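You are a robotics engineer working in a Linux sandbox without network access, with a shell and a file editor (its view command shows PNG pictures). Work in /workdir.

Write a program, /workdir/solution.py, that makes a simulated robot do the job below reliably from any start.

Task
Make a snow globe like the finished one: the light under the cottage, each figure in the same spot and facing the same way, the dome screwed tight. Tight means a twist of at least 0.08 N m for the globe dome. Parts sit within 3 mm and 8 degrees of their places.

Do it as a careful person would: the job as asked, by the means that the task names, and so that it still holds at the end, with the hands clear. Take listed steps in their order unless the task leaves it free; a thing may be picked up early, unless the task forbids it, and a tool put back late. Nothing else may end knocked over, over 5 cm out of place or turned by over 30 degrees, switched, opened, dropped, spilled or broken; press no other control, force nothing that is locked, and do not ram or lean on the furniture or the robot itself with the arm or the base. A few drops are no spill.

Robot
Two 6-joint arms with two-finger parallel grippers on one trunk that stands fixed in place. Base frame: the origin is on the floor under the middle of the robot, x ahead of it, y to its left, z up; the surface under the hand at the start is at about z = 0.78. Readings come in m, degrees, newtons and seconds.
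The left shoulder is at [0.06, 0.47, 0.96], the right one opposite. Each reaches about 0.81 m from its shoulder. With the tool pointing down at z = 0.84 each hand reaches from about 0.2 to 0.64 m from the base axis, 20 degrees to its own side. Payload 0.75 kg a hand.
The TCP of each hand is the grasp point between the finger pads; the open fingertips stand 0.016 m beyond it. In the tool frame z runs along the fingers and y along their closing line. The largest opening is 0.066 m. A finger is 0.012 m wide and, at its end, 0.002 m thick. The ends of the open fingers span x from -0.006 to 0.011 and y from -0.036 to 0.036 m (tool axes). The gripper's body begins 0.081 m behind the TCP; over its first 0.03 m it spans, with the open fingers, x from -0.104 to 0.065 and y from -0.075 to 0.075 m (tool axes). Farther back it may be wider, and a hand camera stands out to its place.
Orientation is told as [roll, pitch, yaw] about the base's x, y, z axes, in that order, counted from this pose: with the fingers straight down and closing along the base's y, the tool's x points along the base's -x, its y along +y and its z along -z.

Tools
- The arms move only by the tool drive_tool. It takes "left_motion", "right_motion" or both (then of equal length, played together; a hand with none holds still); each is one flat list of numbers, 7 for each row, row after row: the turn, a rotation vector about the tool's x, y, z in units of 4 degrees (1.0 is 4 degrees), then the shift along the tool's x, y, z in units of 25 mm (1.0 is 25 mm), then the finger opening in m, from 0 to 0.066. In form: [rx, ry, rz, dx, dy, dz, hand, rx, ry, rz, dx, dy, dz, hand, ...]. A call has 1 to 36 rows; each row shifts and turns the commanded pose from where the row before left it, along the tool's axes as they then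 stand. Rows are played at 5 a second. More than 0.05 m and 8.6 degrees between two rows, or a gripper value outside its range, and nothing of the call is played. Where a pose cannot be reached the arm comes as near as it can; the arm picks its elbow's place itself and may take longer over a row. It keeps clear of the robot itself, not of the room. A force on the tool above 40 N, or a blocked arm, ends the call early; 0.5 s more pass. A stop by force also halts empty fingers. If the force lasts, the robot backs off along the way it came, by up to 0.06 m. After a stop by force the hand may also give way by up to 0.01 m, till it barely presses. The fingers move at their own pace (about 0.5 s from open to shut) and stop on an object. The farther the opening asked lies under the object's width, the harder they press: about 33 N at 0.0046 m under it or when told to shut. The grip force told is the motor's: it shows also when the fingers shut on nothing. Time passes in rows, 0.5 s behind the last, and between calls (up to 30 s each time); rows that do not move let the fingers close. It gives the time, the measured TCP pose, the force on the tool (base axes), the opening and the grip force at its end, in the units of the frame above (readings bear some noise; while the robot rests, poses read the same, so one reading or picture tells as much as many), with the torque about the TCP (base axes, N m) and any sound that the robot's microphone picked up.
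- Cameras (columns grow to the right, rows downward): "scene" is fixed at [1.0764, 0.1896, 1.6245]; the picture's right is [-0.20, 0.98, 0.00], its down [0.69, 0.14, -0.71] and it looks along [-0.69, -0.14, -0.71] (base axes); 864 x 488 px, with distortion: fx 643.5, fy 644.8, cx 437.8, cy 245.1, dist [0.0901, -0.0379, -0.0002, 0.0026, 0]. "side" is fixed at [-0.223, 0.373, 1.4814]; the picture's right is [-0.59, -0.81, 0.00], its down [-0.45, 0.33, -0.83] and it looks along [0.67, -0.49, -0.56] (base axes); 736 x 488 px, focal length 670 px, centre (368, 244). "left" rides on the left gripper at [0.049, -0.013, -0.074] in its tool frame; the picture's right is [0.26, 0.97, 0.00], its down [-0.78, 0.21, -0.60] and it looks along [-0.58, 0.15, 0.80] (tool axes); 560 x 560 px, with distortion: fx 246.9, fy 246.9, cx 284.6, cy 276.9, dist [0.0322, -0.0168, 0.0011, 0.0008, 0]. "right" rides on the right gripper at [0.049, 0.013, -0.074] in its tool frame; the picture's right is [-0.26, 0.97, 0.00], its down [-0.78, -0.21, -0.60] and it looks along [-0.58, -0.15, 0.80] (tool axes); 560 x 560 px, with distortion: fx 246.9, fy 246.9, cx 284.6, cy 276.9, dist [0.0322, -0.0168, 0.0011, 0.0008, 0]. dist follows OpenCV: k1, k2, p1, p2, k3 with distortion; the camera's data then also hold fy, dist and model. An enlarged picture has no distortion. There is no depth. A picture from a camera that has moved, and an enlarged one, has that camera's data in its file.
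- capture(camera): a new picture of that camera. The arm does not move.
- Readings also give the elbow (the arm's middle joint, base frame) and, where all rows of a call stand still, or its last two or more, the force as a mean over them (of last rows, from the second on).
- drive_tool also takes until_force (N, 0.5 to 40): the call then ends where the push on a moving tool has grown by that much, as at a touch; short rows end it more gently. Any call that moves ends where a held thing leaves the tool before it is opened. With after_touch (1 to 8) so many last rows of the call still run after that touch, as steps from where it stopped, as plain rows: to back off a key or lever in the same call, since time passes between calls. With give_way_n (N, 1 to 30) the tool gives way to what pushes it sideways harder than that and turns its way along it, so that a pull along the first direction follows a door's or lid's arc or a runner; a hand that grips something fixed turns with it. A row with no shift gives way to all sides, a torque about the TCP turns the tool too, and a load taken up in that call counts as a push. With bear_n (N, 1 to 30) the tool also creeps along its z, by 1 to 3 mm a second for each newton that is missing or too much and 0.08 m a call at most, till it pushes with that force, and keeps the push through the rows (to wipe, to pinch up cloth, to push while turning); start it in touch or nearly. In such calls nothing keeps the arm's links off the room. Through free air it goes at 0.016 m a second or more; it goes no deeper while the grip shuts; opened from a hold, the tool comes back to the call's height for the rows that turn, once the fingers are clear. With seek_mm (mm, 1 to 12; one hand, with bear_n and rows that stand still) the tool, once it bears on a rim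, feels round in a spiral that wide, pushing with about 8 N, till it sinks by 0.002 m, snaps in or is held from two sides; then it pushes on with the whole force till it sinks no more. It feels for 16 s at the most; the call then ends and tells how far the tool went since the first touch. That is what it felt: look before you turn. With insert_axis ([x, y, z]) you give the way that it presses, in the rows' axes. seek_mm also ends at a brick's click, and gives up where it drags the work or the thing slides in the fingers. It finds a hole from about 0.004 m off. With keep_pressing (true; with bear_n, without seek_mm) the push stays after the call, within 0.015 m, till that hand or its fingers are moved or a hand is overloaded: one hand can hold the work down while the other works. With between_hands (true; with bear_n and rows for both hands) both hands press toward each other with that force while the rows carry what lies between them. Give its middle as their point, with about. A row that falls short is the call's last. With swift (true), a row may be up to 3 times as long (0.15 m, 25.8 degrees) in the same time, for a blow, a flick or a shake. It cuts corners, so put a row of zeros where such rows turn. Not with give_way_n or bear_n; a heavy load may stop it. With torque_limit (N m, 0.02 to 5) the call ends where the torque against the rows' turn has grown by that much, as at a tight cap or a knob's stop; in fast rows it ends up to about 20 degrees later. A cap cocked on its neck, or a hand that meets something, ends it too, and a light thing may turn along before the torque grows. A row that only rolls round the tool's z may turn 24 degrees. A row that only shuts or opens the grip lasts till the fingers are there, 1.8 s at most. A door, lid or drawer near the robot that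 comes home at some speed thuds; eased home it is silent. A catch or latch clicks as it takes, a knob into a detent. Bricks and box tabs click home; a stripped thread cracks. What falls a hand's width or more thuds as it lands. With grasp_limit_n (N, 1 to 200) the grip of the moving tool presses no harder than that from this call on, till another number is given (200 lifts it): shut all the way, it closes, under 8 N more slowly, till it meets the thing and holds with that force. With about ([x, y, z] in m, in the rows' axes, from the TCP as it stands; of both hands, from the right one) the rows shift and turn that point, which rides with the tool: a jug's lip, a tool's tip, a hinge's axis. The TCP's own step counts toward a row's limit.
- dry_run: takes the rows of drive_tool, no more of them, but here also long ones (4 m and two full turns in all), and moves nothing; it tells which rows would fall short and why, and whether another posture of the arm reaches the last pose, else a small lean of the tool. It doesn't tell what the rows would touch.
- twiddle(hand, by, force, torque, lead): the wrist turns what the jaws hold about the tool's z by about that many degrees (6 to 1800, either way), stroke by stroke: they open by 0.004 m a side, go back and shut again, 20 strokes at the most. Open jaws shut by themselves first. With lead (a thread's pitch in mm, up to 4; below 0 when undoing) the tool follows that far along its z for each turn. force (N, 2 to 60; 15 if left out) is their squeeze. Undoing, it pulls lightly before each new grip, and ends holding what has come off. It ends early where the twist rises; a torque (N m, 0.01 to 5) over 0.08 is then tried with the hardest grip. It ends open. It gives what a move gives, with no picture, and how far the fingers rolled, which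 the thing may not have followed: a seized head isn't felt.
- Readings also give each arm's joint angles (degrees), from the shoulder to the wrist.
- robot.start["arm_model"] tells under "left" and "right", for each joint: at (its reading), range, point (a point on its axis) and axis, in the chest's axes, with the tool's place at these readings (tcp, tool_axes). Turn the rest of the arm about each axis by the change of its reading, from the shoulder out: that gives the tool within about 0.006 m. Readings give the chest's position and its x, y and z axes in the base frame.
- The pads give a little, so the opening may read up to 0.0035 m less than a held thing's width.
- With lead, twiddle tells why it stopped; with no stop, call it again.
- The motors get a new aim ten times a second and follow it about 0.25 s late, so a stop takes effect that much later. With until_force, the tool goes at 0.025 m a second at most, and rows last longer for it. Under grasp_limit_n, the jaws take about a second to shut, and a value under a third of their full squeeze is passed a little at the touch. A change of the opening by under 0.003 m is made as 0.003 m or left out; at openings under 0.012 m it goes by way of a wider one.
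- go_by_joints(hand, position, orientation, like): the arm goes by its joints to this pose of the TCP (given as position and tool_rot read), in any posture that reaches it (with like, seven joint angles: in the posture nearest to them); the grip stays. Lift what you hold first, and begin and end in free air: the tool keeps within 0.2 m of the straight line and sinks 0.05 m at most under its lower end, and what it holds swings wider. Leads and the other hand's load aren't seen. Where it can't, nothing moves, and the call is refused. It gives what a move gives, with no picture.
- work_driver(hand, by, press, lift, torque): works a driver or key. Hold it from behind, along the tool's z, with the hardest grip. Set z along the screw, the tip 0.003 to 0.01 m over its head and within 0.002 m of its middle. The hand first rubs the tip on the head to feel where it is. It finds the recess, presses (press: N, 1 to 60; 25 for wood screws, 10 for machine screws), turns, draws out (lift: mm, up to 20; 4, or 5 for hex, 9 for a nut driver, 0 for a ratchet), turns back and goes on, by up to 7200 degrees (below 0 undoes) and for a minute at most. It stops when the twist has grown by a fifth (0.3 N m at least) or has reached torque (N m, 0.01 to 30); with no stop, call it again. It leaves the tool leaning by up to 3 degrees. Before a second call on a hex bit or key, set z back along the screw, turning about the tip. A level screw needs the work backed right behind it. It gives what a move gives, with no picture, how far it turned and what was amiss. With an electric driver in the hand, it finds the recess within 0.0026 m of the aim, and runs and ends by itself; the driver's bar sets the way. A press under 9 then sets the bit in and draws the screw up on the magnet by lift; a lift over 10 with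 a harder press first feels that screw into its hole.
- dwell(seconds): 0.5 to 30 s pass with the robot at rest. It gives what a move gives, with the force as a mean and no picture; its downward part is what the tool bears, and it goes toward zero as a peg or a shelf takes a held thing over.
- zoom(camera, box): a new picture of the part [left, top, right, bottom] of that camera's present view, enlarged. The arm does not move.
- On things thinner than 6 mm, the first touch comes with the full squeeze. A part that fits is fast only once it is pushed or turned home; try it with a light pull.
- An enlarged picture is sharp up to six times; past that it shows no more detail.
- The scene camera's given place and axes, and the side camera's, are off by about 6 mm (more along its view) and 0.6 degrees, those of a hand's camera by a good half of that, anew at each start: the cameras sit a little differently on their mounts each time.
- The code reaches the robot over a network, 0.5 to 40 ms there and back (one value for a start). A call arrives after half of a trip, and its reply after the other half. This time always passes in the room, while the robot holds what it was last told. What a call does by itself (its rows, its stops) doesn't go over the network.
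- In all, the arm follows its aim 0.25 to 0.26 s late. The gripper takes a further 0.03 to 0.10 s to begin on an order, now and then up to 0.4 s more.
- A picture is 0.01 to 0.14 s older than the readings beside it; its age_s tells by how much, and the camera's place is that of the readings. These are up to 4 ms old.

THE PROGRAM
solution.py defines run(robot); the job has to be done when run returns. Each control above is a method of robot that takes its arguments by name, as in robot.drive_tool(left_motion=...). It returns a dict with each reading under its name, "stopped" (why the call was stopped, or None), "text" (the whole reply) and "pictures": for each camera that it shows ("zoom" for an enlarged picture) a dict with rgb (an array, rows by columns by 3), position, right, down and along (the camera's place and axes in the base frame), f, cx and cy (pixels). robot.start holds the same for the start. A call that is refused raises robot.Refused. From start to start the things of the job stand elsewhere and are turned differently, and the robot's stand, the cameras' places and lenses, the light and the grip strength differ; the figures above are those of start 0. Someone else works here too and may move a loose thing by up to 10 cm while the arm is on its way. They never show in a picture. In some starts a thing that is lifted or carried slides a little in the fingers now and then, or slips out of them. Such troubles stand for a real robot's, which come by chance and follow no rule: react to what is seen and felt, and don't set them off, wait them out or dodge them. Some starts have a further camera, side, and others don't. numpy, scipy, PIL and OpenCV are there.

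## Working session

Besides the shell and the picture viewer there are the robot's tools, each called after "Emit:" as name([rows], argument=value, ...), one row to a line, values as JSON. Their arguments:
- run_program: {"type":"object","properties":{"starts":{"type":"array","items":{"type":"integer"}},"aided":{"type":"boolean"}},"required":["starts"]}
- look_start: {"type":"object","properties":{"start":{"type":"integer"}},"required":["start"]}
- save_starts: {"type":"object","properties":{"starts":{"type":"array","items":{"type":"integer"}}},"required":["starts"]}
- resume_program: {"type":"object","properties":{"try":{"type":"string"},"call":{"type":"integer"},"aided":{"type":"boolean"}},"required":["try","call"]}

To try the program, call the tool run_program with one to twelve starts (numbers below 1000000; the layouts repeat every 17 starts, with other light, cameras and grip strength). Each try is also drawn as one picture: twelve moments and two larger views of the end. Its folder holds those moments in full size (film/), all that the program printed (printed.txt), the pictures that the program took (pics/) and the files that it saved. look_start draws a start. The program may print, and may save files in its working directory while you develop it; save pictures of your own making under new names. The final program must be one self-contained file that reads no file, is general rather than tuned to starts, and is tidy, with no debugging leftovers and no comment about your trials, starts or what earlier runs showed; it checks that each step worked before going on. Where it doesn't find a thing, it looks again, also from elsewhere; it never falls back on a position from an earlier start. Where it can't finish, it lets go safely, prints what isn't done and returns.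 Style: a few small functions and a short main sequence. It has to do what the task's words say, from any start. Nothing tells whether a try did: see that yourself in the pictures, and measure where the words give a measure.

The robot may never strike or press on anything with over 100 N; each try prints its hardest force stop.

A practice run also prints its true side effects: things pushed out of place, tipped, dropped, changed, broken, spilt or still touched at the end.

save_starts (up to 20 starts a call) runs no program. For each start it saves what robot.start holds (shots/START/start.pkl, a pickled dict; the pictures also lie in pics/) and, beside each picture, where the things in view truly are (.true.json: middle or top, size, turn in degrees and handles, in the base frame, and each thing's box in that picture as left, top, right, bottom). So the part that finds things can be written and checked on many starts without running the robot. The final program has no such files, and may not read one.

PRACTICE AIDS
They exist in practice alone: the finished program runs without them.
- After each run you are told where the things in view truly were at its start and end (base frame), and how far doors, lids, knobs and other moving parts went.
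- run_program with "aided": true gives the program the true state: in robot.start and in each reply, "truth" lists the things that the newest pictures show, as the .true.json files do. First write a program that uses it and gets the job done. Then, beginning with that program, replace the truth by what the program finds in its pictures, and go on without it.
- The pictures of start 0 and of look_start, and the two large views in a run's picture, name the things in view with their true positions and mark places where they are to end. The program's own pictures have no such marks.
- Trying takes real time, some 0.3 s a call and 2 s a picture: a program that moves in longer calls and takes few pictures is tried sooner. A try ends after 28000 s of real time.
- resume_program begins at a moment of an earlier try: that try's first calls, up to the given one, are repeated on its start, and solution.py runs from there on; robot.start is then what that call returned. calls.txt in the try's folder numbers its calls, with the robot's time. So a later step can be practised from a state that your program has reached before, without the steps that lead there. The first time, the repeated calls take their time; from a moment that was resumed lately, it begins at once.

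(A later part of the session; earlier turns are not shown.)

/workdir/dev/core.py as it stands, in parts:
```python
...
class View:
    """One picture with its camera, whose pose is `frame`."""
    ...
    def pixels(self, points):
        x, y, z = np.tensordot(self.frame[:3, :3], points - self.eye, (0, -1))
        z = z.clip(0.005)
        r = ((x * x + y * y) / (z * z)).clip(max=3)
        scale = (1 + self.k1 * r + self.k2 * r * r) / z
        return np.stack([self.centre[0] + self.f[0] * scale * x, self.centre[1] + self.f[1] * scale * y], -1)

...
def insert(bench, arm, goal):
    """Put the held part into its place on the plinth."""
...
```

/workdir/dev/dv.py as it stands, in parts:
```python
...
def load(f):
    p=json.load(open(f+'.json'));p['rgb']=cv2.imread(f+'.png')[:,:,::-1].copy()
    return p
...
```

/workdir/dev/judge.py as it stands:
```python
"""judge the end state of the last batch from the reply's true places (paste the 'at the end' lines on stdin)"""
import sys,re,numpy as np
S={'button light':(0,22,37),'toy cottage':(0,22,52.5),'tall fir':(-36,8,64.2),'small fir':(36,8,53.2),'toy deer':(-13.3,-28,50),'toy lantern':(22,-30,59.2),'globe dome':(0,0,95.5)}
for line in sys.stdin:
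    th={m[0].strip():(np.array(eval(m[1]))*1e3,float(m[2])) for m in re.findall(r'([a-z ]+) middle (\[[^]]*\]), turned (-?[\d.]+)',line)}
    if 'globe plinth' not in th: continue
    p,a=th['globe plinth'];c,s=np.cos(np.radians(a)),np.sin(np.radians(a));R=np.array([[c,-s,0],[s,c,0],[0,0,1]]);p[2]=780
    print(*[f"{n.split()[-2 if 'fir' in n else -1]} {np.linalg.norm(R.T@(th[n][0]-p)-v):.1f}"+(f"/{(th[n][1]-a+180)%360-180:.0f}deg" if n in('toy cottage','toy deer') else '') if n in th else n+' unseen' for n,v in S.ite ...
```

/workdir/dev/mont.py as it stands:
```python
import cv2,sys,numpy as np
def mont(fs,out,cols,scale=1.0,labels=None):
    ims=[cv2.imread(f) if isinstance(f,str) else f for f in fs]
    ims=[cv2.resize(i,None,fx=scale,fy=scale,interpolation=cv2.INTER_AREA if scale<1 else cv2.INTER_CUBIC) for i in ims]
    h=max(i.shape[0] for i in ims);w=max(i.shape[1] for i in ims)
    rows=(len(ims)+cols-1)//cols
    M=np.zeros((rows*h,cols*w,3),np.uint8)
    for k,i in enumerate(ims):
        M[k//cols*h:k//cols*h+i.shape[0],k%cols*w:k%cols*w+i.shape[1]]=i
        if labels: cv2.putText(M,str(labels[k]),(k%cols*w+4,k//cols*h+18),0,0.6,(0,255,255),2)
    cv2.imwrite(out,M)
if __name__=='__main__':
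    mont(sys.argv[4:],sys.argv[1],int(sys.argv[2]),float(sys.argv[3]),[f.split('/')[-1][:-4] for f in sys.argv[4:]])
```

Emit:
run_program(starts=[300,301,302,303])

```text
start 300: the program ran to its end; ended at 954 s after 527 calls; force stops 0; side effects: none; picture: runs/055_start300/film.png
truly, at the start (base frame, m): globe plinth middle [0.352, -0.047, 0.798], turned -79.0 degrees; button light middle [0.253, 0.275, 0.792], turned -45.0 degrees; toy cottage middle [0.363, 0.119, 0.816], turned -133.0 degrees; tall fir middle [0.266, 0.146, 0.818], turned 27.0 degrees; small fir middle [0.499, 0.159, 0.807], turned -56.0 degrees; toy deer middle [0.315, 0.149, 0.81], turned -90.0 degrees; toy lantern middle [0.385, 0.205, 0.819], turned -90.0 degrees; globe dome middle [0.379, -0.213, 0.85], turned 11.0 degrees; figure board middle [0.35, 0.15, 0.788], turned -90.0 degrees; fox card middle [0.579, 0.377, 0.781], turned -48.0 degrees; clear wrapper middle [0.587, 0.072, 0.785], its own corners [[0.553, 0.076, 0.78], [0.561, 0.052, 0.78], [0.62, 0.075, 0.78], [0.615, 0.089, 0.781]], 72% lying open; frosted paper sprig middle [0.604, 0.401, 0.78], turned 45.0 degrees; paper deer cutout middle [0.627, 0.382, 0.781], turned 23.0 degrees; paste spatula middle [0.676, -0.006, 0.787], turned -147.0 degrees; finished snow globe middle [0.412, -0.396, 0.863], turned -81.0 degrees; paper hat cutout middle [0.576, 0.478, 0.781], turned 101.0 degrees
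truly, at the end (base frame, m): globe plinth middle [0.354, -0.046, 0.798], turned -88.0 degrees; button light middle [0.376, -0.045, 0.817], turned 25.0 degrees; toy cottage middle [0.376, -0.045, 0.832], turned -88.0 degrees; tall fir middle [0.361, -0.01, 0.844], turned 125.0 degrees; small fir middle [0.363, -0.081, 0.833], turned 18.0 degrees; toy deer middle [0.326, -0.033, 0.83], turned -88.0 degrees; toy lantern middle [0.325, -0.068, 0.839], turned -30.0 degrees; globe dome middle [0.354, -0.046, 0.876], turned 128.0 degrees; finished snow globe middle [0.412, -0.396, 0.863], turned -81.0 degrees; paper hat cutout middle [0.576, 0.478, 0.781], turned 101.0 degrees; foam tape roll middle [0.599, 0.56, 0.785], turned -90.0 degrees; plywood sledge shape middle [0.611, 0.492, 0.783], turned 70.0 degrees; soft dusting brush middle [0.524, -0.31, 0.785], turned -87.0 degrees; fox card middle [0.579, 0.377, 0.781], turned -48.0 degrees; paper poinsettia middle [0.614, 0.495, 0.78], turned 63.0 degrees; paper baubles cutout middle [0.627, 0.457, 0.782], turned -131.0 degrees
The snow globe is finished.

start 301: the program ran to its end; ended at 983 s after 514 calls; force stops 0; side effects: none; picture: runs/055_start301/film.png
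truly, at the start (base frame, m): globe plinth middle [0.46, -0.079, 0.798], turned 8.0 degrees; button light middle [0.303, 0.031, 0.808], turned -103.0 degrees; toy cottage middle [0.255, 0.011, 0.8], turned 74.0 degrees; tall fir middle [0.477, 0.057, 0.818], turned 110.0 degrees; small fir middle [0.269, -0.08, 0.807], turned -53.0 degrees; toy deer middle [0.323, 0.111, 0.81], turned -91.0 degrees; toy lantern middle [0.394, 0.165, 0.819], turned -91.0 degrees; globe dome middle [0.362, -0.251, 0.85], turned 10.0 degrees; figure board middle [0.358, 0.111, 0.788], turned -91.0 degrees; clear wrapper middle [0.587, 0.022, 0.785], its own corners [[0.553, 0.026, 0.78], [0.561, 0.002, 0.78], [0.62, 0.025, 0.78], [0.615, 0.039, 0.781]], 72% lying open; finished snow globe middle [0.407, -0.422, 0.863], turned -81.0 degrees; fine paintbrush middle [0.65, 0.0, 0.783], turned 23.0 degrees; paste spatula middle [0.676, -0.056, 0.787], turned -147.0 degrees
truly, at the end (base frame, m): globe plinth middle [0.456, -0.094, 0.798], turned -6.0 degrees; button light middle [0.458, -0.072, 0.817], turned -82.0 degrees; toy cottage middle [0.459, -0.073, 0.832], turned -6.0 degrees; tall fir middle [0.421, -0.083, 0.844], turned 92.0 degrees; small fir middle [0.493, -0.09, 0.833], turned -52.0 degrees; toy deer middle [0.44, -0.121, 0.83], turned -7.0 degrees; toy lantern middle [0.475, -0.127, 0.839], turned 169.0 degrees; globe dome middle [0.456, -0.094, 0.876], turned 99.0 degrees; finished snow globe middle [0.407, -0.422, 0.863], turned -81.0 degrees; soft dusting brush middle [0.524, -0.36, 0.785], turned -87.0 degrees; foam tape roll middle [0.599, 0.51, 0.785], turned -90.0 degrees; flat paintbrush middle [0.559, -0.35, 0.785], turned -82.0 degrees; plywood sledge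 shape middle [0.611, 0.442, 0.783], turned 70.0 degrees; paper poinsettia middle [0.614, 0.445, 0.78], turned 63.0 degrees; greeting card middle [0.58, 0.68, 0.78], turned -84.0 degrees; paper poinsettia middle [0.631, 0.461, 0.781], turned -15.0 degrees
The snow globe is finished.

start 302: the program ran to its end; ended at 1014 s after 554 calls; force stops 0; side effects: none; picture: runs/055_start302/film.png
truly, at the start (base frame, m): globe plinth middle [0.426, -0.14, 0.798], turned -96.0 degrees; button light middle [0.461, 0.07, 0.792], turned 81.0 degrees; toy cottage middle [0.326, 0.154, 0.816], turned -50.0 degrees; tall fir middle [0.297, -0.098, 0.818], turned 131.0 degrees; small fir middle [0.499, 0.086, 0.807], turned -79.0 degrees; toy deer middle [0.3, 0.071, 0.81], turned -91.0 degrees; toy lantern middle [0.372, 0.125, 0.819], turned -91.0 degrees; globe dome middle [0.352, -0.317, 0.85], turned 123.0 degrees; figure board middle [0.335, 0.071, 0.788], turned -91.0 degrees; clear wrapper middle [0.587, -0.028, 0.785], its own corners [[0.553, -0.024, 0.78], [0.561, -0.048, 0.78], [0.62, -0.025, 0.78], [0.615, -0.011, 0.781]], 72% lying open; paste spatula middle [0.676, -0.106, 0.787], turned -147.0 degrees; fox card middle [0.579, 0.277, 0.781], turned -48.0 degrees; fine paintbrush middle [0.65, -0.05, 0.783], turned 23.0 degrees; small sorting dish middle [0.625, -0.29, 0.793], turned -90.0 degrees; frosted paper sprig middle [0.604, 0.301, 0.78], turned 45.0 degrees; paper deer cutout middle [0.627, 0.282, 0.781], turned 23.0 degrees
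truly, at the end (base frame, m): globe plinth middle [0.428, -0.138, 0.798], turned -99.0 degrees; button light middle [0.449, -0.141, 0.817], turned 156.0 degrees; toy cottage middle [0.449, -0.141, 0.832], turned -99.0 degrees; tall fir middle [0.441, -0.104, 0.844], turned -68.0 degrees; small fir middle [0.431, -0.175, 0.833], turned -132.0 degrees; toy deer middle [0.402, -0.121, 0.83], turned -99.0 degrees; toy lantern middle [0.395, -0.155, 0.839], turned -147.0 degrees; globe dome middle [0.428, -0.138, 0.876], turned 59.0 degrees; finished snow globe middle [0.367, -0.493, 0.863], turned -85.0 degrees; soft dusting brush middle [0.524, -0.41, 0.785], turned -87.0 degrees; flat paintbrush middle [0.559, -0.4, 0.785], turned -82.0 degrees; foam tape roll middle [0.599, 0.46, 0.785], turned -90.0 degrees; greeting card middle [0.58, 0.63, 0.78], turned -84.0 degrees; paper hat cutout middle [0.576, 0.378, 0.781], turned 101.0 degrees; plywood sledge shape middle [0.611, 0.392, 0.783], turned 70.0 degrees; paper poinsettia middle [0.614, 0.395, 0.78], turned 63.0 degrees
The snow globe is finished.

start 303: the program ran to its end; ended at 978 s after 509 calls; force stops 0; side effects: none; picture: runs/055_start303/film.png
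truly, at the start (base frame, m): globe plinth middle [0.357, -0.158, 0.798], turned 21.0 degrees; button light middle [0.473, 0.054, 0.792], turned -164.0 degrees; toy cottage middle [0.451, 0.126, 0.8], turned -128.0 degrees; tall fir middle [0.369, 0.047, 0.824], turned -98.0 degrees; small fir middle [0.452, -0.016, 0.807], turned 90.0 degrees; toy deer middle [0.3, 0.056, 0.81], turned -98.0 degrees; toy lantern middle [0.377, 0.102, 0.819], turned -98.0 degrees; globe dome middle [0.335, -0.32, 0.85], turned -90.0 degrees; figure board middle [0.335, 0.052, 0.788], turned -98.0 degrees; finished snow globe middle [0.365, -0.48, 0.863], turned -75.0 degrees; paste spatula middle [0.676, -0.106, 0.787], turned -147.0 degrees; small sorting dish middle [0.625, -0.29, 0.793], turned -90.0 degrees; soft dusting brush middle [0.524, -0.41, 0.785], turned -87.0 degrees; clear wrapper middle [0.587, -0.028, 0.785], its own corners [[0.553, -0.024, 0.78], [0.561, -0.048, 0.78], [0.62, -0.025, 0.78], [0.615, -0.011, 0.781]], 72% lying open; flat paintbrush middle [0.559, -0.4, 0.785], turned -82.0 degrees; fox card middle [0.579, 0.277, 0.781], turned -48.0 degrees
truly, at the end (base frame, m): globe plinth middle [0.364, -0.174, 0.798], turned -4.0 degrees; button light middle [0.366, -0.152, 0.817], turned -169.0 degrees; toy cottage middle [0.366, -0.152, 0.832], turned -4.0 degrees; tall fir middle [0.329, -0.164, 0.844], turned -169.0 degrees; small fir middle [0.401, -0.169, 0.833], turned -150.0 degrees; toy deer middle [0.349, -0.201, 0.83], turned -5.0 degrees; toy lantern middle [0.384, -0.205, 0.839], turned 145.0 degrees; globe dome middle [0.364, -0.174, 0.876], turned -169.0 degrees; finished snow globe middle [0.365, -0.48, 0.863], turned -75.0 degrees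; soft dusting brush middle [0.524, -0.41, 0.785], turned -87.0 degrees; foam tape roll middle [0.599, 0.46, 0.785], turned -90.0 degrees; flat paintbrush middle [0.559, -0.4, 0.785], turned -82.0 degrees; greeting card middle [0.58, 0.63, 0.78], turned -84.0 degrees; paper hat cutout middle [0.576, 0.378, 0.781], turned 101.0 degrees; plywood sledge shape middle [0.611, 0.392, 0.783], turned 70.0 degrees; paper poinsettia middle [0.614, 0.395, 0.78], turned 63.0 degrees
Trying again: the right arm was stopped: stopped in row 3 (right hand): the held thing left the tool; the commanded pose is now the measured one
The snow globe is finished.
```

```bash
cd /workdir; cmp solution.py dev/core.py && echo same; python3 dev/judge.py <<'EOF'
globe plinth middle [0.354, -0.046, 0.798], turned -88.0 degrees; button light middle [0.376, -0.045, 0.817], turned 25.0 degrees; toy cottage middle [0.376, -0.045, 0.832], turned -88.0 degrees; tall fir middle [0.361, -0.01, 0.844], turned 125.0 degrees; small fir middle [0.363, -0.081, 0.833], turned 18.0 degrees; toy deer middle [0.326, -0.033, 0.83], turned -88.0 degrees; toy lantern middle [0.325, -0.068, 0.839], turned -30.0 degrees; globe dome middle [0.354, -0.046, 0.876], turned 128.0 degrees
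globe plinth middle [0.456, -0.094, 0.798], turned -6.0 degrees; button light middle [0.458, -0.072, 0.817], turned -82.0 degrees; toy cottage middle [0.459, -0.073, 0.832], turned -6.0 degrees; tall fir middle [0.421, -0.083, 0.844], turned 92.0 degrees; small fir middle [0.493, -0.09, 0.833], turned -52.0 degrees; toy deer middle [0.44, -0.121, 0.83], turned -7.0 degrees; toy lantern middle [0.475, -0.127, 0.839], turned 169.0 degrees; globe dome middle [0.456, -0.094, 0.876], turned 99.0 degrees
globe plinth middle [0.428, -0.138, 0.798], turned -99.0 degrees; button light middle [0.449, -0.141, 0.817], turned 156.0 degrees; toy cottage middle [0.449, -0.141, 0.832], turned -99.0 degrees; tall fir middle [0.441, -0.104, 0.844], turned -68.0 degrees; small fir middle [0.431, -0.175, 0.833], turned -132.0 degrees; toy deer middle [0.402, -0.121, 0.83], turned -99.0 degrees; toy lantern middle [0.395, -0.155, 0.839], turned -147.0 degrees; globe dome middle [0.428, -0.138, 0.876], turned 59.0 degrees
globe plinth middle [0.364, -0.174, 0.798], turned -4.0 degrees; button light middle [0.366, -0.152, 0.817], turned -169.0 degrees; toy cottage middle [0.366, -0.152, 0.832], turned -4.0 degrees; tall fir middle [0.329, -0.164, 0.844], turned -169.0 degrees; small fir middle [0.401, -0.169, 0.833], turned -150.0 degrees; toy deer middle [0.349, -0.201, 0.83], turned -5.0 degrees; toy lantern middle [0.384, -0.205, 0.839], turned 145.0 degrees; globe dome middle [0.364, -0.174, 0.876], turned -169.0 degrees
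EOF
```

```text
same
light 0.2 | cottage 0.6/0deg | tall 0.4 | small 0.8 | deer 0.8/0deg | lantern 1.1 | dome 0.5
light 0.3 | cottage 1.2/0deg | tall 0.7 | small 0.5 | deer 0.6/-1deg | lantern 0.9 | dome 0.5
light 0.9 | cottage 1.0/0deg | tall 0.6 | small 0.8 | deer 0.7/0deg | lantern 0.2 | dome 0.5
light 0.5 | cottage 0.7/0deg | tall 0.6 | small 0.7 | deer 0.2/-1deg | lantern 0.5 | dome 0.5
```

View /workdir/runs/055_start303/film.png

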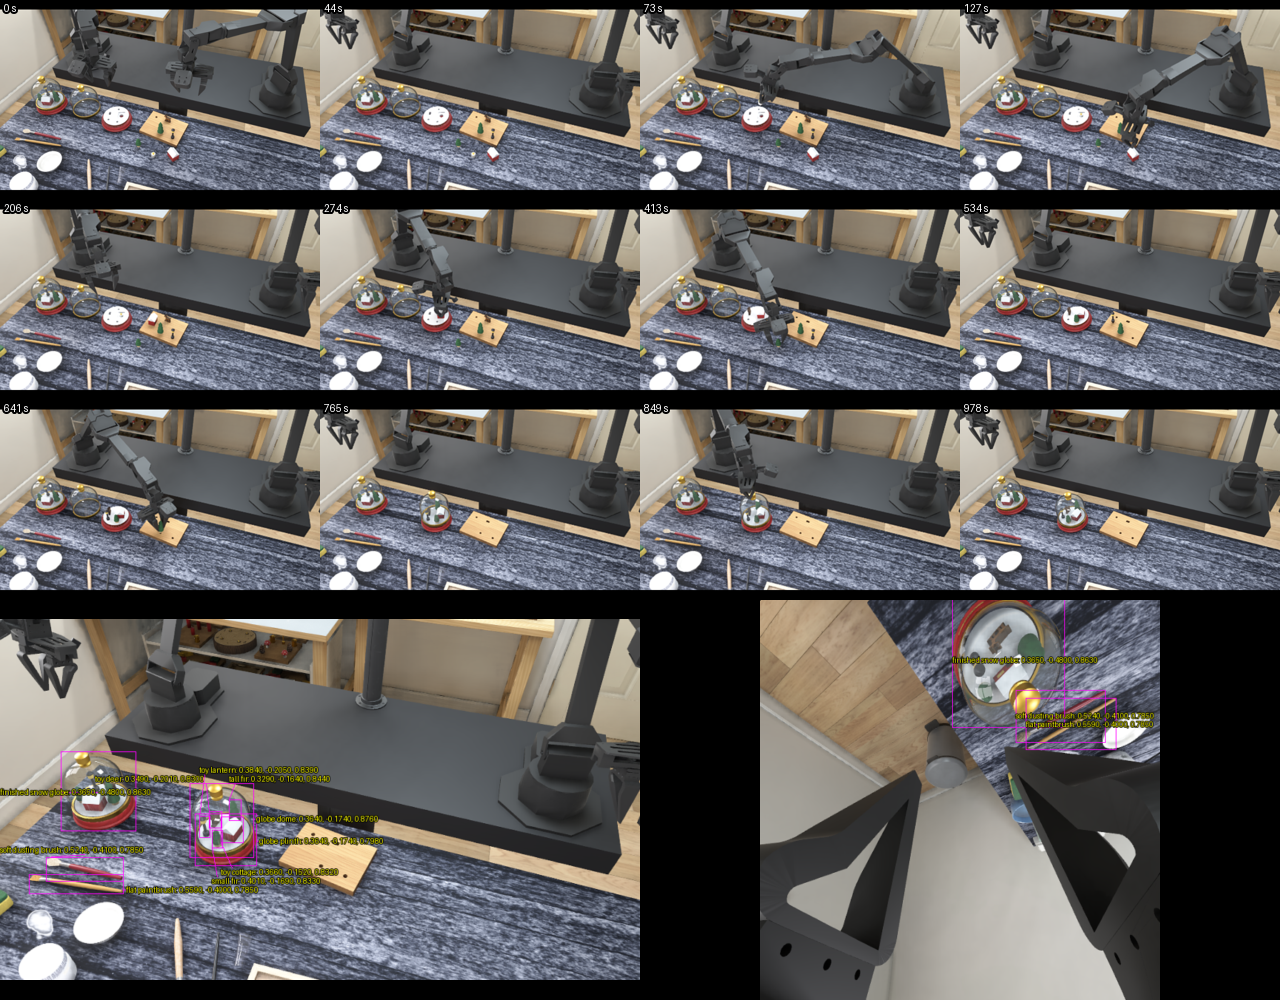

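Emit:
run_program(starts=[304,305,306,307])

```text
start 304: the program ran to its end; ended at 1055 s after 634 calls; force stops 0; side effects: none; picture: runs/056_start304/film.png
truly, at the start (base frame, m): globe plinth middle [0.383, -0.142, 0.798], turned -91.0 degrees; button light middle [0.261, 0.12, 0.792], turned 39.0 degrees; toy cottage middle [0.313, 0.229, 0.795], turned 1.0 degrees; tall fir middle [0.463, 0.027, 0.818], turned -100.0 degrees; small fir middle [0.27, -0.05, 0.807], turned 103.0 degrees; toy deer middle [0.319, 0.07, 0.81], turned -92.0 degrees; toy lantern middle [0.391, 0.123, 0.819], turned -92.0 degrees; globe dome middle [0.368, -0.324, 0.85], turned 132.0 degrees; figure board middle [0.354, 0.069, 0.788], turned -92.0 degrees; clear wrapper middle [0.587, -0.028, 0.785], its own corners [[0.553, -0.024, 0.78], [0.561, -0.048, 0.78], [0.62, -0.025, 0.78], [0.615, -0.011, 0.781]], 72% lying open; paste spatula middle [0.676, -0.106, 0.787], turned -147.0 degrees; finished snow globe middle [0.38, -0.497, 0.863], turned -87.0 degrees
truly, at the end (base frame, m): globe plinth middle [0.384, -0.146, 0.798], turned -94.0 degrees; button light middle [0.405, -0.148, 0.817], turned -79.0 degrees; toy cottage middle [0.406, -0.148, 0.832], turned -94.0 degrees; tall fir middle [0.394, -0.111, 0.844], turned 180.0 degrees; small fir middle [0.39, -0.183, 0.833], turned 116.0 degrees; toy deer middle [0.357, -0.131, 0.83], turned -94.0 degrees; toy lantern middle [0.353, -0.166, 0.839], turned -62.0 degrees; globe dome middle [0.384, -0.146, 0.876], turned -94.0 degrees; finished snow globe middle [0.38, -0.497, 0.863], turned -87.0 degrees; soft dusting brush middle [0.524, -0.41, 0.785], turned -87.0 degrees; foam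 tape roll middle [0.599, 0.46, 0.785], turned -90.0 degrees; greeting card middle [0.58, 0.63, 0.78], turned -84.0 degrees; flat paintbrush middle [0.559, -0.4, 0.785], turned -82.0 degrees; paper hat cutout middle [0.576, 0.378, 0.781], turned 101.0 degrees; plywood sledge shape middle [0.611, 0.392, 0.783], turned 70.0 degrees; paper poinsettia middle [0.614, 0.395, 0.78], turned 63.0 degrees
The snow globe is finished.

start 305: the program ran to its end; ended at 1088 s after 656 calls; force stops 0; side effects: none; picture: runs/056_start305/film.png
truly, at the start (base frame, m): globe plinth middle [0.337, -0.065, 0.798], turned 102.0 degrees; button light middle [0.409, 0.109, 0.792], turned -25.0 degrees; toy cottage middle [0.276, 0.155, 0.795], turned -171.0 degrees; tall fir middle [0.5, 0.066, 0.818], turned -114.0 degrees; small fir middle [0.263, 0.264, 0.807], turned 59.0 degrees; toy deer middle [0.325, 0.202, 0.81], turned -90.0 degrees; toy lantern middle [0.395, 0.258, 0.819], turned -90.0 degrees; globe dome middle [0.351, -0.227, 0.85], turned -96.0 degrees; figure board middle [0.36, 0.203, 0.788], turned -90.0 degrees; fox card middle [0.579, 0.377, 0.781], turned -48.0 degrees; frosted paper sprig middle [0.604, 0.401, 0.78], turned 45.0 degrees; paper hat cutout middle [0.576, 0.478, 0.781], turned 101.0 degrees; paper deer cutout middle [0.627, 0.382, 0.781], turned 23.0 degrees; paper leaf middle [0.636, 0.385, 0.78], turned 85.0 degrees; paper baubles cutout middle [0.627, 0.457, 0.782], turned -131.0 degrees; plywood sledge shape middle [0.611, 0.492, 0.783], turned 70.0 degrees
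truly, at the end (base frame, m): globe plinth middle [0.338, -0.054, 0.798], turned 108.0 degrees; button light middle [0.318, -0.061, 0.817], turned -117.0 degrees; toy cottage middle [0.314, -0.038, 0.835], turned 26.0 degrees; tall fir middle [0.341, -0.09, 0.844], turned -83.0 degrees; small fir middle [0.347, -0.016, 0.829], turned -125.0 degrees; toy deer middle [0.369, -0.058, 0.83], turned 109.0 degrees; toy lantern middle [0.36, -0.024, 0.839], turned -88.0 degrees; globe dome middle [0.338, -0.054, 0.876], turned -172.0 degrees; finished snow globe middle [0.344, -0.396, 0.863], turned -105.0 degrees; paper hat cutout middle [0.576, 0.478, 0.781], turned 101.0 degrees; foam tape roll middle [0.599, 0.559, 0.785], turned -90.0 degrees; plywood sledge shape middle [0.611, 0.492, 0.783], turned 70.0 degrees; paper poinsettia middle [0.614, 0.495, 0.78], turned 63.0 degrees; fox card middle [0.579, 0.377, 0.781], turned -48.0 degrees; paper baubles cutout middle [0.627, 0.457, 0.782], turned -131.0 degrees; frosted paper sprig middle [0.604, 0.401, 0.78], turned 45.0 degrees
Trying again: the cottage faces the other way
Trying again: the right arm was stopped: out of reach
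The snow globe is finished.

start 306: the program ran to its end; ended at 887 s after 470 calls; force stops 0; side effects: none; picture: runs/056_start306/film.png
truly, at the start (base frame, m): globe plinth middle [0.499, -0.135, 0.798], turned -16.0 degrees; button light middle [0.373, -0.119, 0.792], turned -84.0 degrees; toy cottage middle [0.357, -0.195, 0.8], turned 93.0 degrees; tall fir middle [0.558, 0.003, 0.818], turned -49.0 degrees; small fir middle [0.426, 0.194, 0.807], turned 72.0 degrees; toy deer middle [0.362, 0.058, 0.81], turned -93.0 degrees; toy lantern middle [0.434, 0.11, 0.819], turned -93.0 degrees; globe dome middle [0.391, -0.323, 0.85], turned 7.0 degrees; figure board middle [0.397, 0.056, 0.788], turned -93.0 degrees; clear wrapper middle [0.637, -0.028, 0.785], its own corners [[0.603, -0.024, 0.78], [0.611, -0.049, 0.78], [0.67, -0.025, 0.78], [0.665, -0.011, 0.781]], 72% lying open; fox card middle [0.629, 0.277, 0.781], turned -48.0 degrees
truly, at the end (base frame, m): globe plinth middle [0.493, -0.128, 0.798], turned -26.0 degrees; button light middle [0.502, -0.107, 0.817], turned 16.0 degrees; toy cottage middle [0.503, -0.107, 0.832], turned -26.0 degrees; tall fir middle [0.464, -0.104, 0.844], turned -99.0 degrees; small fir middle [0.529, -0.136, 0.833], turned 160.0 degrees; toy deer middle [0.469, -0.147, 0.83], turned -26.0 degrees; toy lantern middle [0.5, -0.164, 0.839], turned -41.0 degrees; globe dome middle [0.493, -0.128, 0.876], turned -100.0 degrees; finished snow globe middle [0.399, -0.497, 0.863], turned -85.0 degrees; soft dusting brush middle [0.574, -0.41, 0.785], turned -87.0 degrees; flat paintbrush middle [0.609, -0.4, 0.785], turned -82.0 degrees; foam tape roll middle [0.649, 0.459, 0.785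], turned -90.0 degrees; paper hat cutout middle [0.626, 0.378, 0.781], turned 101.0 degrees; greeting card middle [0.63, 0.63, 0.78], turned -84.0 degrees
The snow globe is finished.

start 307: the program ran to its end; ended at 969 s after 574 calls; force stops 0; side effects: none; picture: runs/056_start307/film.png
truly, at the start (base frame, m): globe plinth middle [0.428, -0.128, 0.798], turned -92.0 degrees; button light middle [0.292, -0.185, 0.792], turned 123.0 degrees; toy cottage middle [0.356, -0.009, 0.816], turned 164.0 degrees; tall fir middle [0.482, -0.025, 0.818], turned -92.0 degrees; small fir middle [0.419, 0.087, 0.807], turned -104.0 degrees; toy deer middle [0.282, 0.046, 0.81], turned -91.0 degrees; toy lantern middle [0.353, 0.1, 0.819], turned -91.0 degrees; globe dome middle [0.396, -0.314, 0.85], turned -113.0 degrees; figure board middle [0.317, 0.045, 0.788], turned -91.0 degrees; clear wrapper middle [0.587, -0.028, 0.785], its own corners [[0.553, -0.024, 0.78], [0.561, -0.049, 0.78], [0.62, -0.025, 0.78], [0.615, -0.011, 0.781]], 72% lying open; fox card middle [0.579, 0.277, 0.781], turned -48.0 degrees; frosted paper sprig middle [0.604, 0.301, 0.78], turned 45.0 degrees; paper deer cutout middle [0.627, 0.282, 0.781], turned 23.0 degrees; fine paintbrush middle [0.65, -0.05, 0.783], turned 23.0 degrees; finished snow globe middle [0.367, -0.495, 0.863], turned -106.0 degrees; Christmas frame middle [0.707, 0.122, 0.794], turned -86.0 degrees
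truly, at the end (base frame, m): globe plinth middle [0.431, -0.129, 0.798], turned -94.0 degrees; button light middle [0.452, -0.131, 0.817], turned 176.0 degrees; toy cottage middle [0.452, -0.131, 0.832], turned -94.0 degrees; tall fir middle [0.441, -0.094, 0.844], turned -80.0 degrees; small fir middle [0.436, -0.165, 0.833], turned 160.0 degrees; toy deer middle [0.404, -0.114, 0.83], turned -95.0 degrees; toy lantern middle [0.399, -0.149, 0.839], turned -103.0 degrees; globe dome middle [0.431, -0.129, 0.876], turned -170.0 degrees; finished snow globe middle [0.367, -0.495, 0.863], turned -106.0 degrees; soft dusting brush middle [0.524, -0.41, 0.785], turned -87.0 degrees; flat paintbrush middle [0.559, -0.4, 0.785], turned -82.0 degrees; foam tape roll middle [0.599, 0.459, 0.785], turned -90.0 degrees; greeting card middle [0.58, 0.63, 0.78], turned -84.0 degrees; plywood sledge shape middle [0.611, 0.392, 0.783], turned 70.0 degrees; paper poinsettia middle [0.614, 0.395, 0.78], turned 63.0 degrees; paper poinsettia middle [0.631, 0.411, 0.781], turned -15.0 degrees
The snow globe is finished.
```

```bash
cd /workdir; for d in runs/04[3-9]_* runs/05[0-4]_*; do [ -f $d/log.txt ] || continue; x=$(grep -o "boa [0-9]* [0-9.,-]* y[0-9-]*" $d/log.txt | cut -d' ' -f3- | uniq | tr '\n' '|'); [ $(echo "$x" | tr -cd '|' | wc -c) -gt 1 ] && echo $d $x; done | cut -c1-200; ls runs/055_start303/film; python3 - <<'EOF'
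import cv2,glob,numpy as np
fs=sorted(glob.glob('/workdir/runs/055_start303/pics/*_scene.png'))
ims=[]
for f in fs:
    im=cv2.imread(f)[215:415,200:560].copy();cv2.putText(im,f.split('/')[-1][:3],(4,16),0,.55,(0,255,255),2);ims.append(im)
while len(ims)%4: ims.append(ims[0]*0)
cv2.imwrite('/workdir/dev/m1.png',np.vstack([np.hstack(ims[k:k+4]) for k in range(0,len(ims),4)]))
EOF
```

```text
00_0s.png
01_44s.png
02_73s.png
03_127s.png
04_206s.png
05_274s.png
06_413s.png
07_534s.png
08_641s.png
09_765s.png
10_849s.png
11_978s.png
```

View /workdir/dev/m1.png

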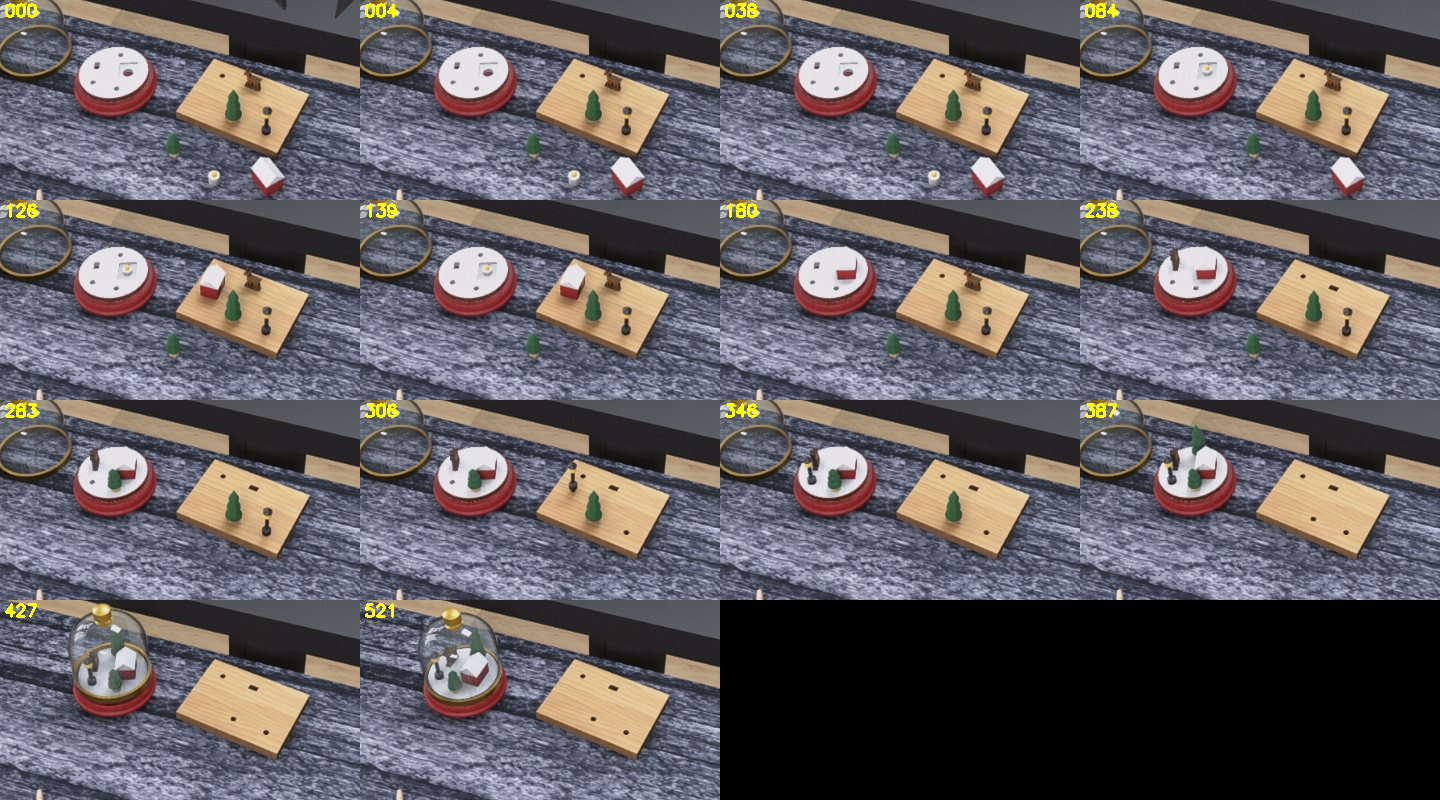

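```bash
cd /workdir; python3 dev/judge.py <<'EOF'
globe plinth middle [0.384, -0.146, 0.798], turned -94.0 degrees; button light middle [0.405, -0.148, 0.817], turned -79.0 degrees; toy cottage middle [0.406, -0.148, 0.832], turned -94.0 degrees; tall fir middle [0.394, -0.111, 0.844], turned 180.0 degrees; small fir middle [0.39, -0.183, 0.833], turned 116.0 degrees; toy deer middle [0.357, -0.131, 0.83], turned -94.0 degrees; toy lantern middle [0.353, -0.166, 0.839], turned -62.0 degrees; globe dome middle [0.384, -0.146, 0.876], turned -94.0 degrees
globe plinth middle [0.338, -0.054, 0.798], turned 108.0 degrees; button light middle [0.318, -0.061, 0.817], turned -117.0 degrees; toy cottage middle [0.314, -0.038, 0.835], turned 26.0 degrees; tall fir middle [0.341, -0.09, 0.844], turned -83.0 degrees; small fir middle [0.347, -0.016, 0.829], turned -125.0 degrees; toy deer middle [0.369, -0.058, 0.83], turned 109.0 degrees; toy lantern middle [0.36, -0.024, 0.839], turned -88.0 degrees; globe dome middle [0.338, -0.054, 0.876], turned -172.0 degrees
globe plinth middle [0.493, -0.128, 0.798], turned -26.0 degrees; button light middle [0.502, -0.107, 0.817], turned 16.0 degrees; toy cottage middle [0.503, -0.107, 0.832], turned -26.0 degrees; tall fir middle [0.464, -0.104, 0.844], turned -99.0 degrees; small fir middle [0.529, -0.136, 0.833], turned 160.0 degrees; toy deer middle [0.469, -0.147, 0.83], turned -26.0 degrees; toy lantern middle [0.5, -0.164, 0.839], turned -41.0 degrees; globe dome middle [0.493, -0.128, 0.876], turned -100.0 degrees
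globe plinth middle [0.431, -0.129, 0.798], turned -94.0 degrees; button light middle [0.452, -0.131, 0.817], turned 176.0 degrees; toy cottage middle [0.452, -0.131, 0.832], turned -94.0 degrees; tall fir middle [0.441, -0.094, 0.844], turned -80.0 degrees; small fir middle [0.436, -0.165, 0.833], turned 160.0 degrees; toy deer middle [0.404, -0.114, 0.83], turned -95.0 degrees; toy lantern middle [0.399, -0.149, 0.839], turned -103.0 degrees; globe dome middle [0.431, -0.129, 0.876], turned -170.0 degrees
EOF
cat > dev/scenes.py <<'EOF'
"""the scene captures of a run, cropped round a point"""
import sys,glob,cv2,numpy as np
sys.path.insert(0,'/workdir/dev')
from dv import load
from core import View
ims=[]
for f in sorted(glob.glob(f'/workdir/runs/{sys.argv[1]}/pics/*_scene.png')):
    u,v=View(load(f[:-4])).pixels(np.array([float(sys.argv[2]),float(sys.argv[3]),.83])).astype(int)
    im=cv2.resize(cv2.imread(f)[max(v-55,0):v+55,max(u-70,0):u+110],(360,220),interpolation=cv2.INTER_CUBIC);cv2.putText(im,f.split('/')[-1][:3],(4,16),0,.55,(0,255,255),2);ims.append(im)
while len(ims)%4: ims.append(ims[0]*0)
cv2.imwrite('/workdir/dev/m1.png',np.vstack([np.hstack(ims[k:k+4]) for k in range(0,len(ims),4)]))
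EOF
python3 dev/scenes.py 056_start305 0.338 -0.058
```

```text
light 1.1 | cottage 0.7/0deg | tall 0.6 | small 0.8 | deer 0.2/0deg | lantern 0.5 | dome 0.5
light 0.9 | cottage 23.1/-82deg | tall 0.9 | small 28.7 | deer 0.3/1deg | lantern 0.4 | dome 0.5
light 1.4 | cottage 1.4/0deg | tall 1.1 | small 0.6 | deer 0.4/0deg | lantern 0.7 | dome 0.5
light 1.1 | cottage 1.2/0deg | tall 0.6 | small 0.7 | deer 0.2/-1deg | lantern 0.6 | dome 0.5
```

View /workdir/dev/m1.png

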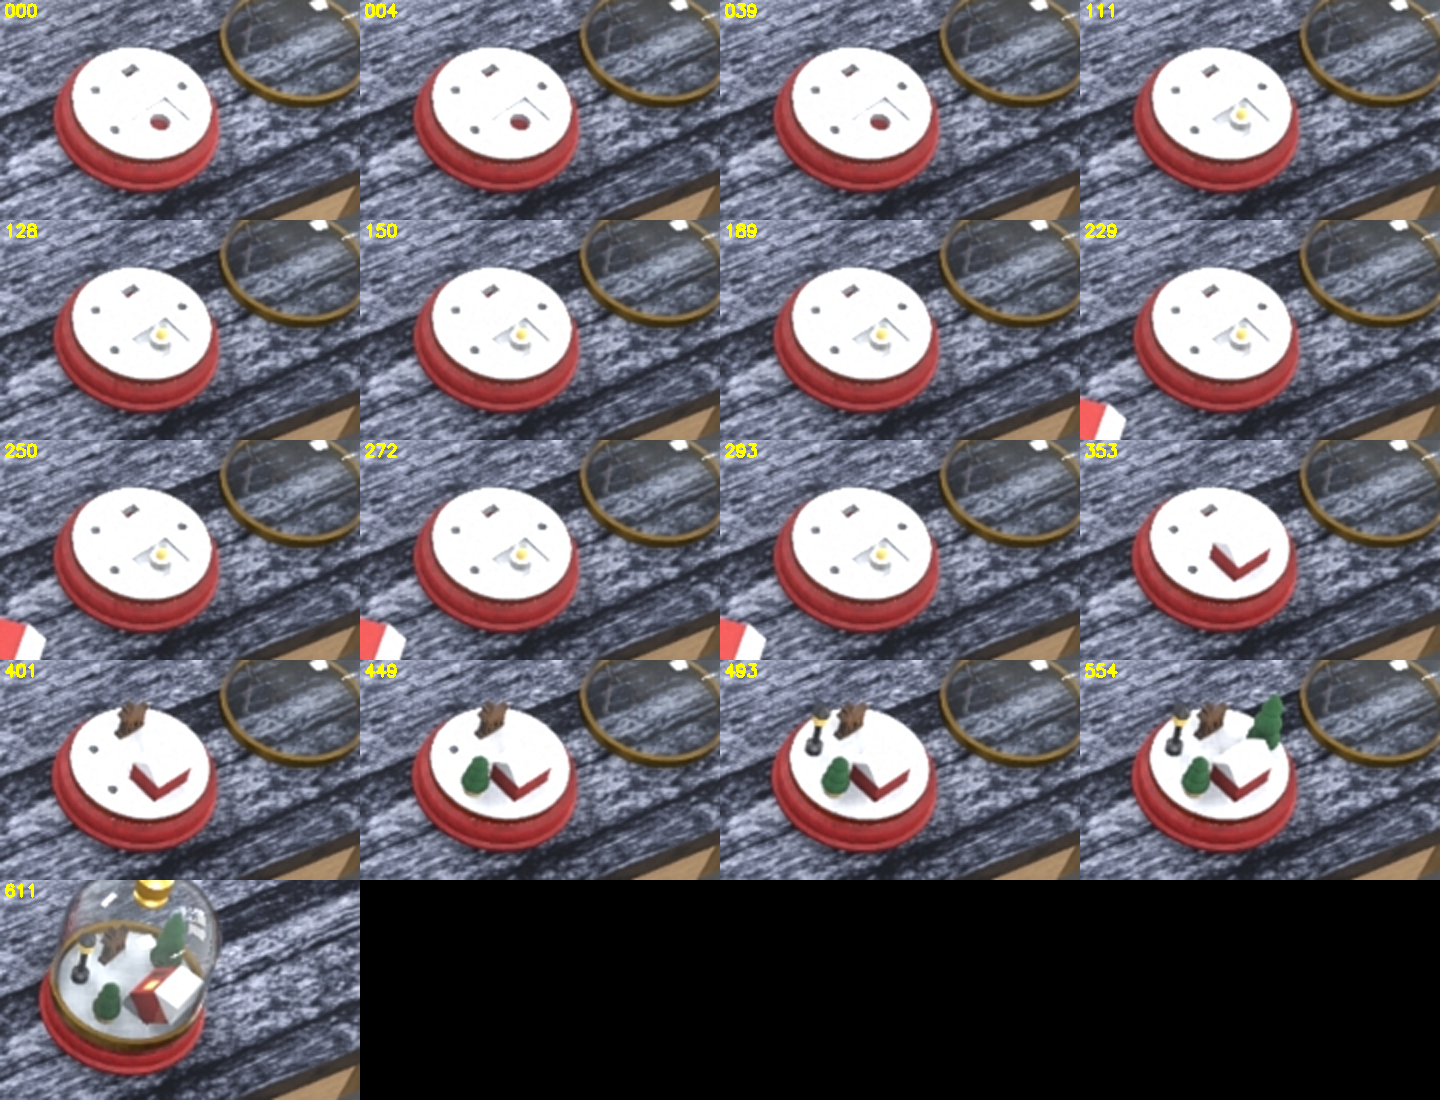

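```bash
cd /workdir; ls runs/056_start305/ | head -30; ls runs/056_start305/pics | awk -F_ '$1>=550 && $1<=615' | grep png | tr '\n' ' '; echo; cat runs/056_start305/printed.txt
```

```text
calls.txt
film
film.png
pics
printed.txt
solution.py
550_zoom.png 554_scene.png 556_zoom.png 560_zoom.png 566_zoom.png 567_zoom.png 570_zoom.png 571_zoom.png 574_zoom.png 575_zoom.png 578_zoom.png 579_zoom.png 586_zoom.png 587_zoom.png 589_zoom.png 590_zoom.png 598_zoom.png 599_zoom.png 601_zoom.png 602_zoom.png 607_zoom.png 608_zoom.png 611_scene.png 612_zoom.png 613_zoom.png 614_zoom.png 615_zoom.png 
Trying again: the cottage faces the other way
Trying again: the right arm was stopped: out of reach
The snow globe is finished.
```

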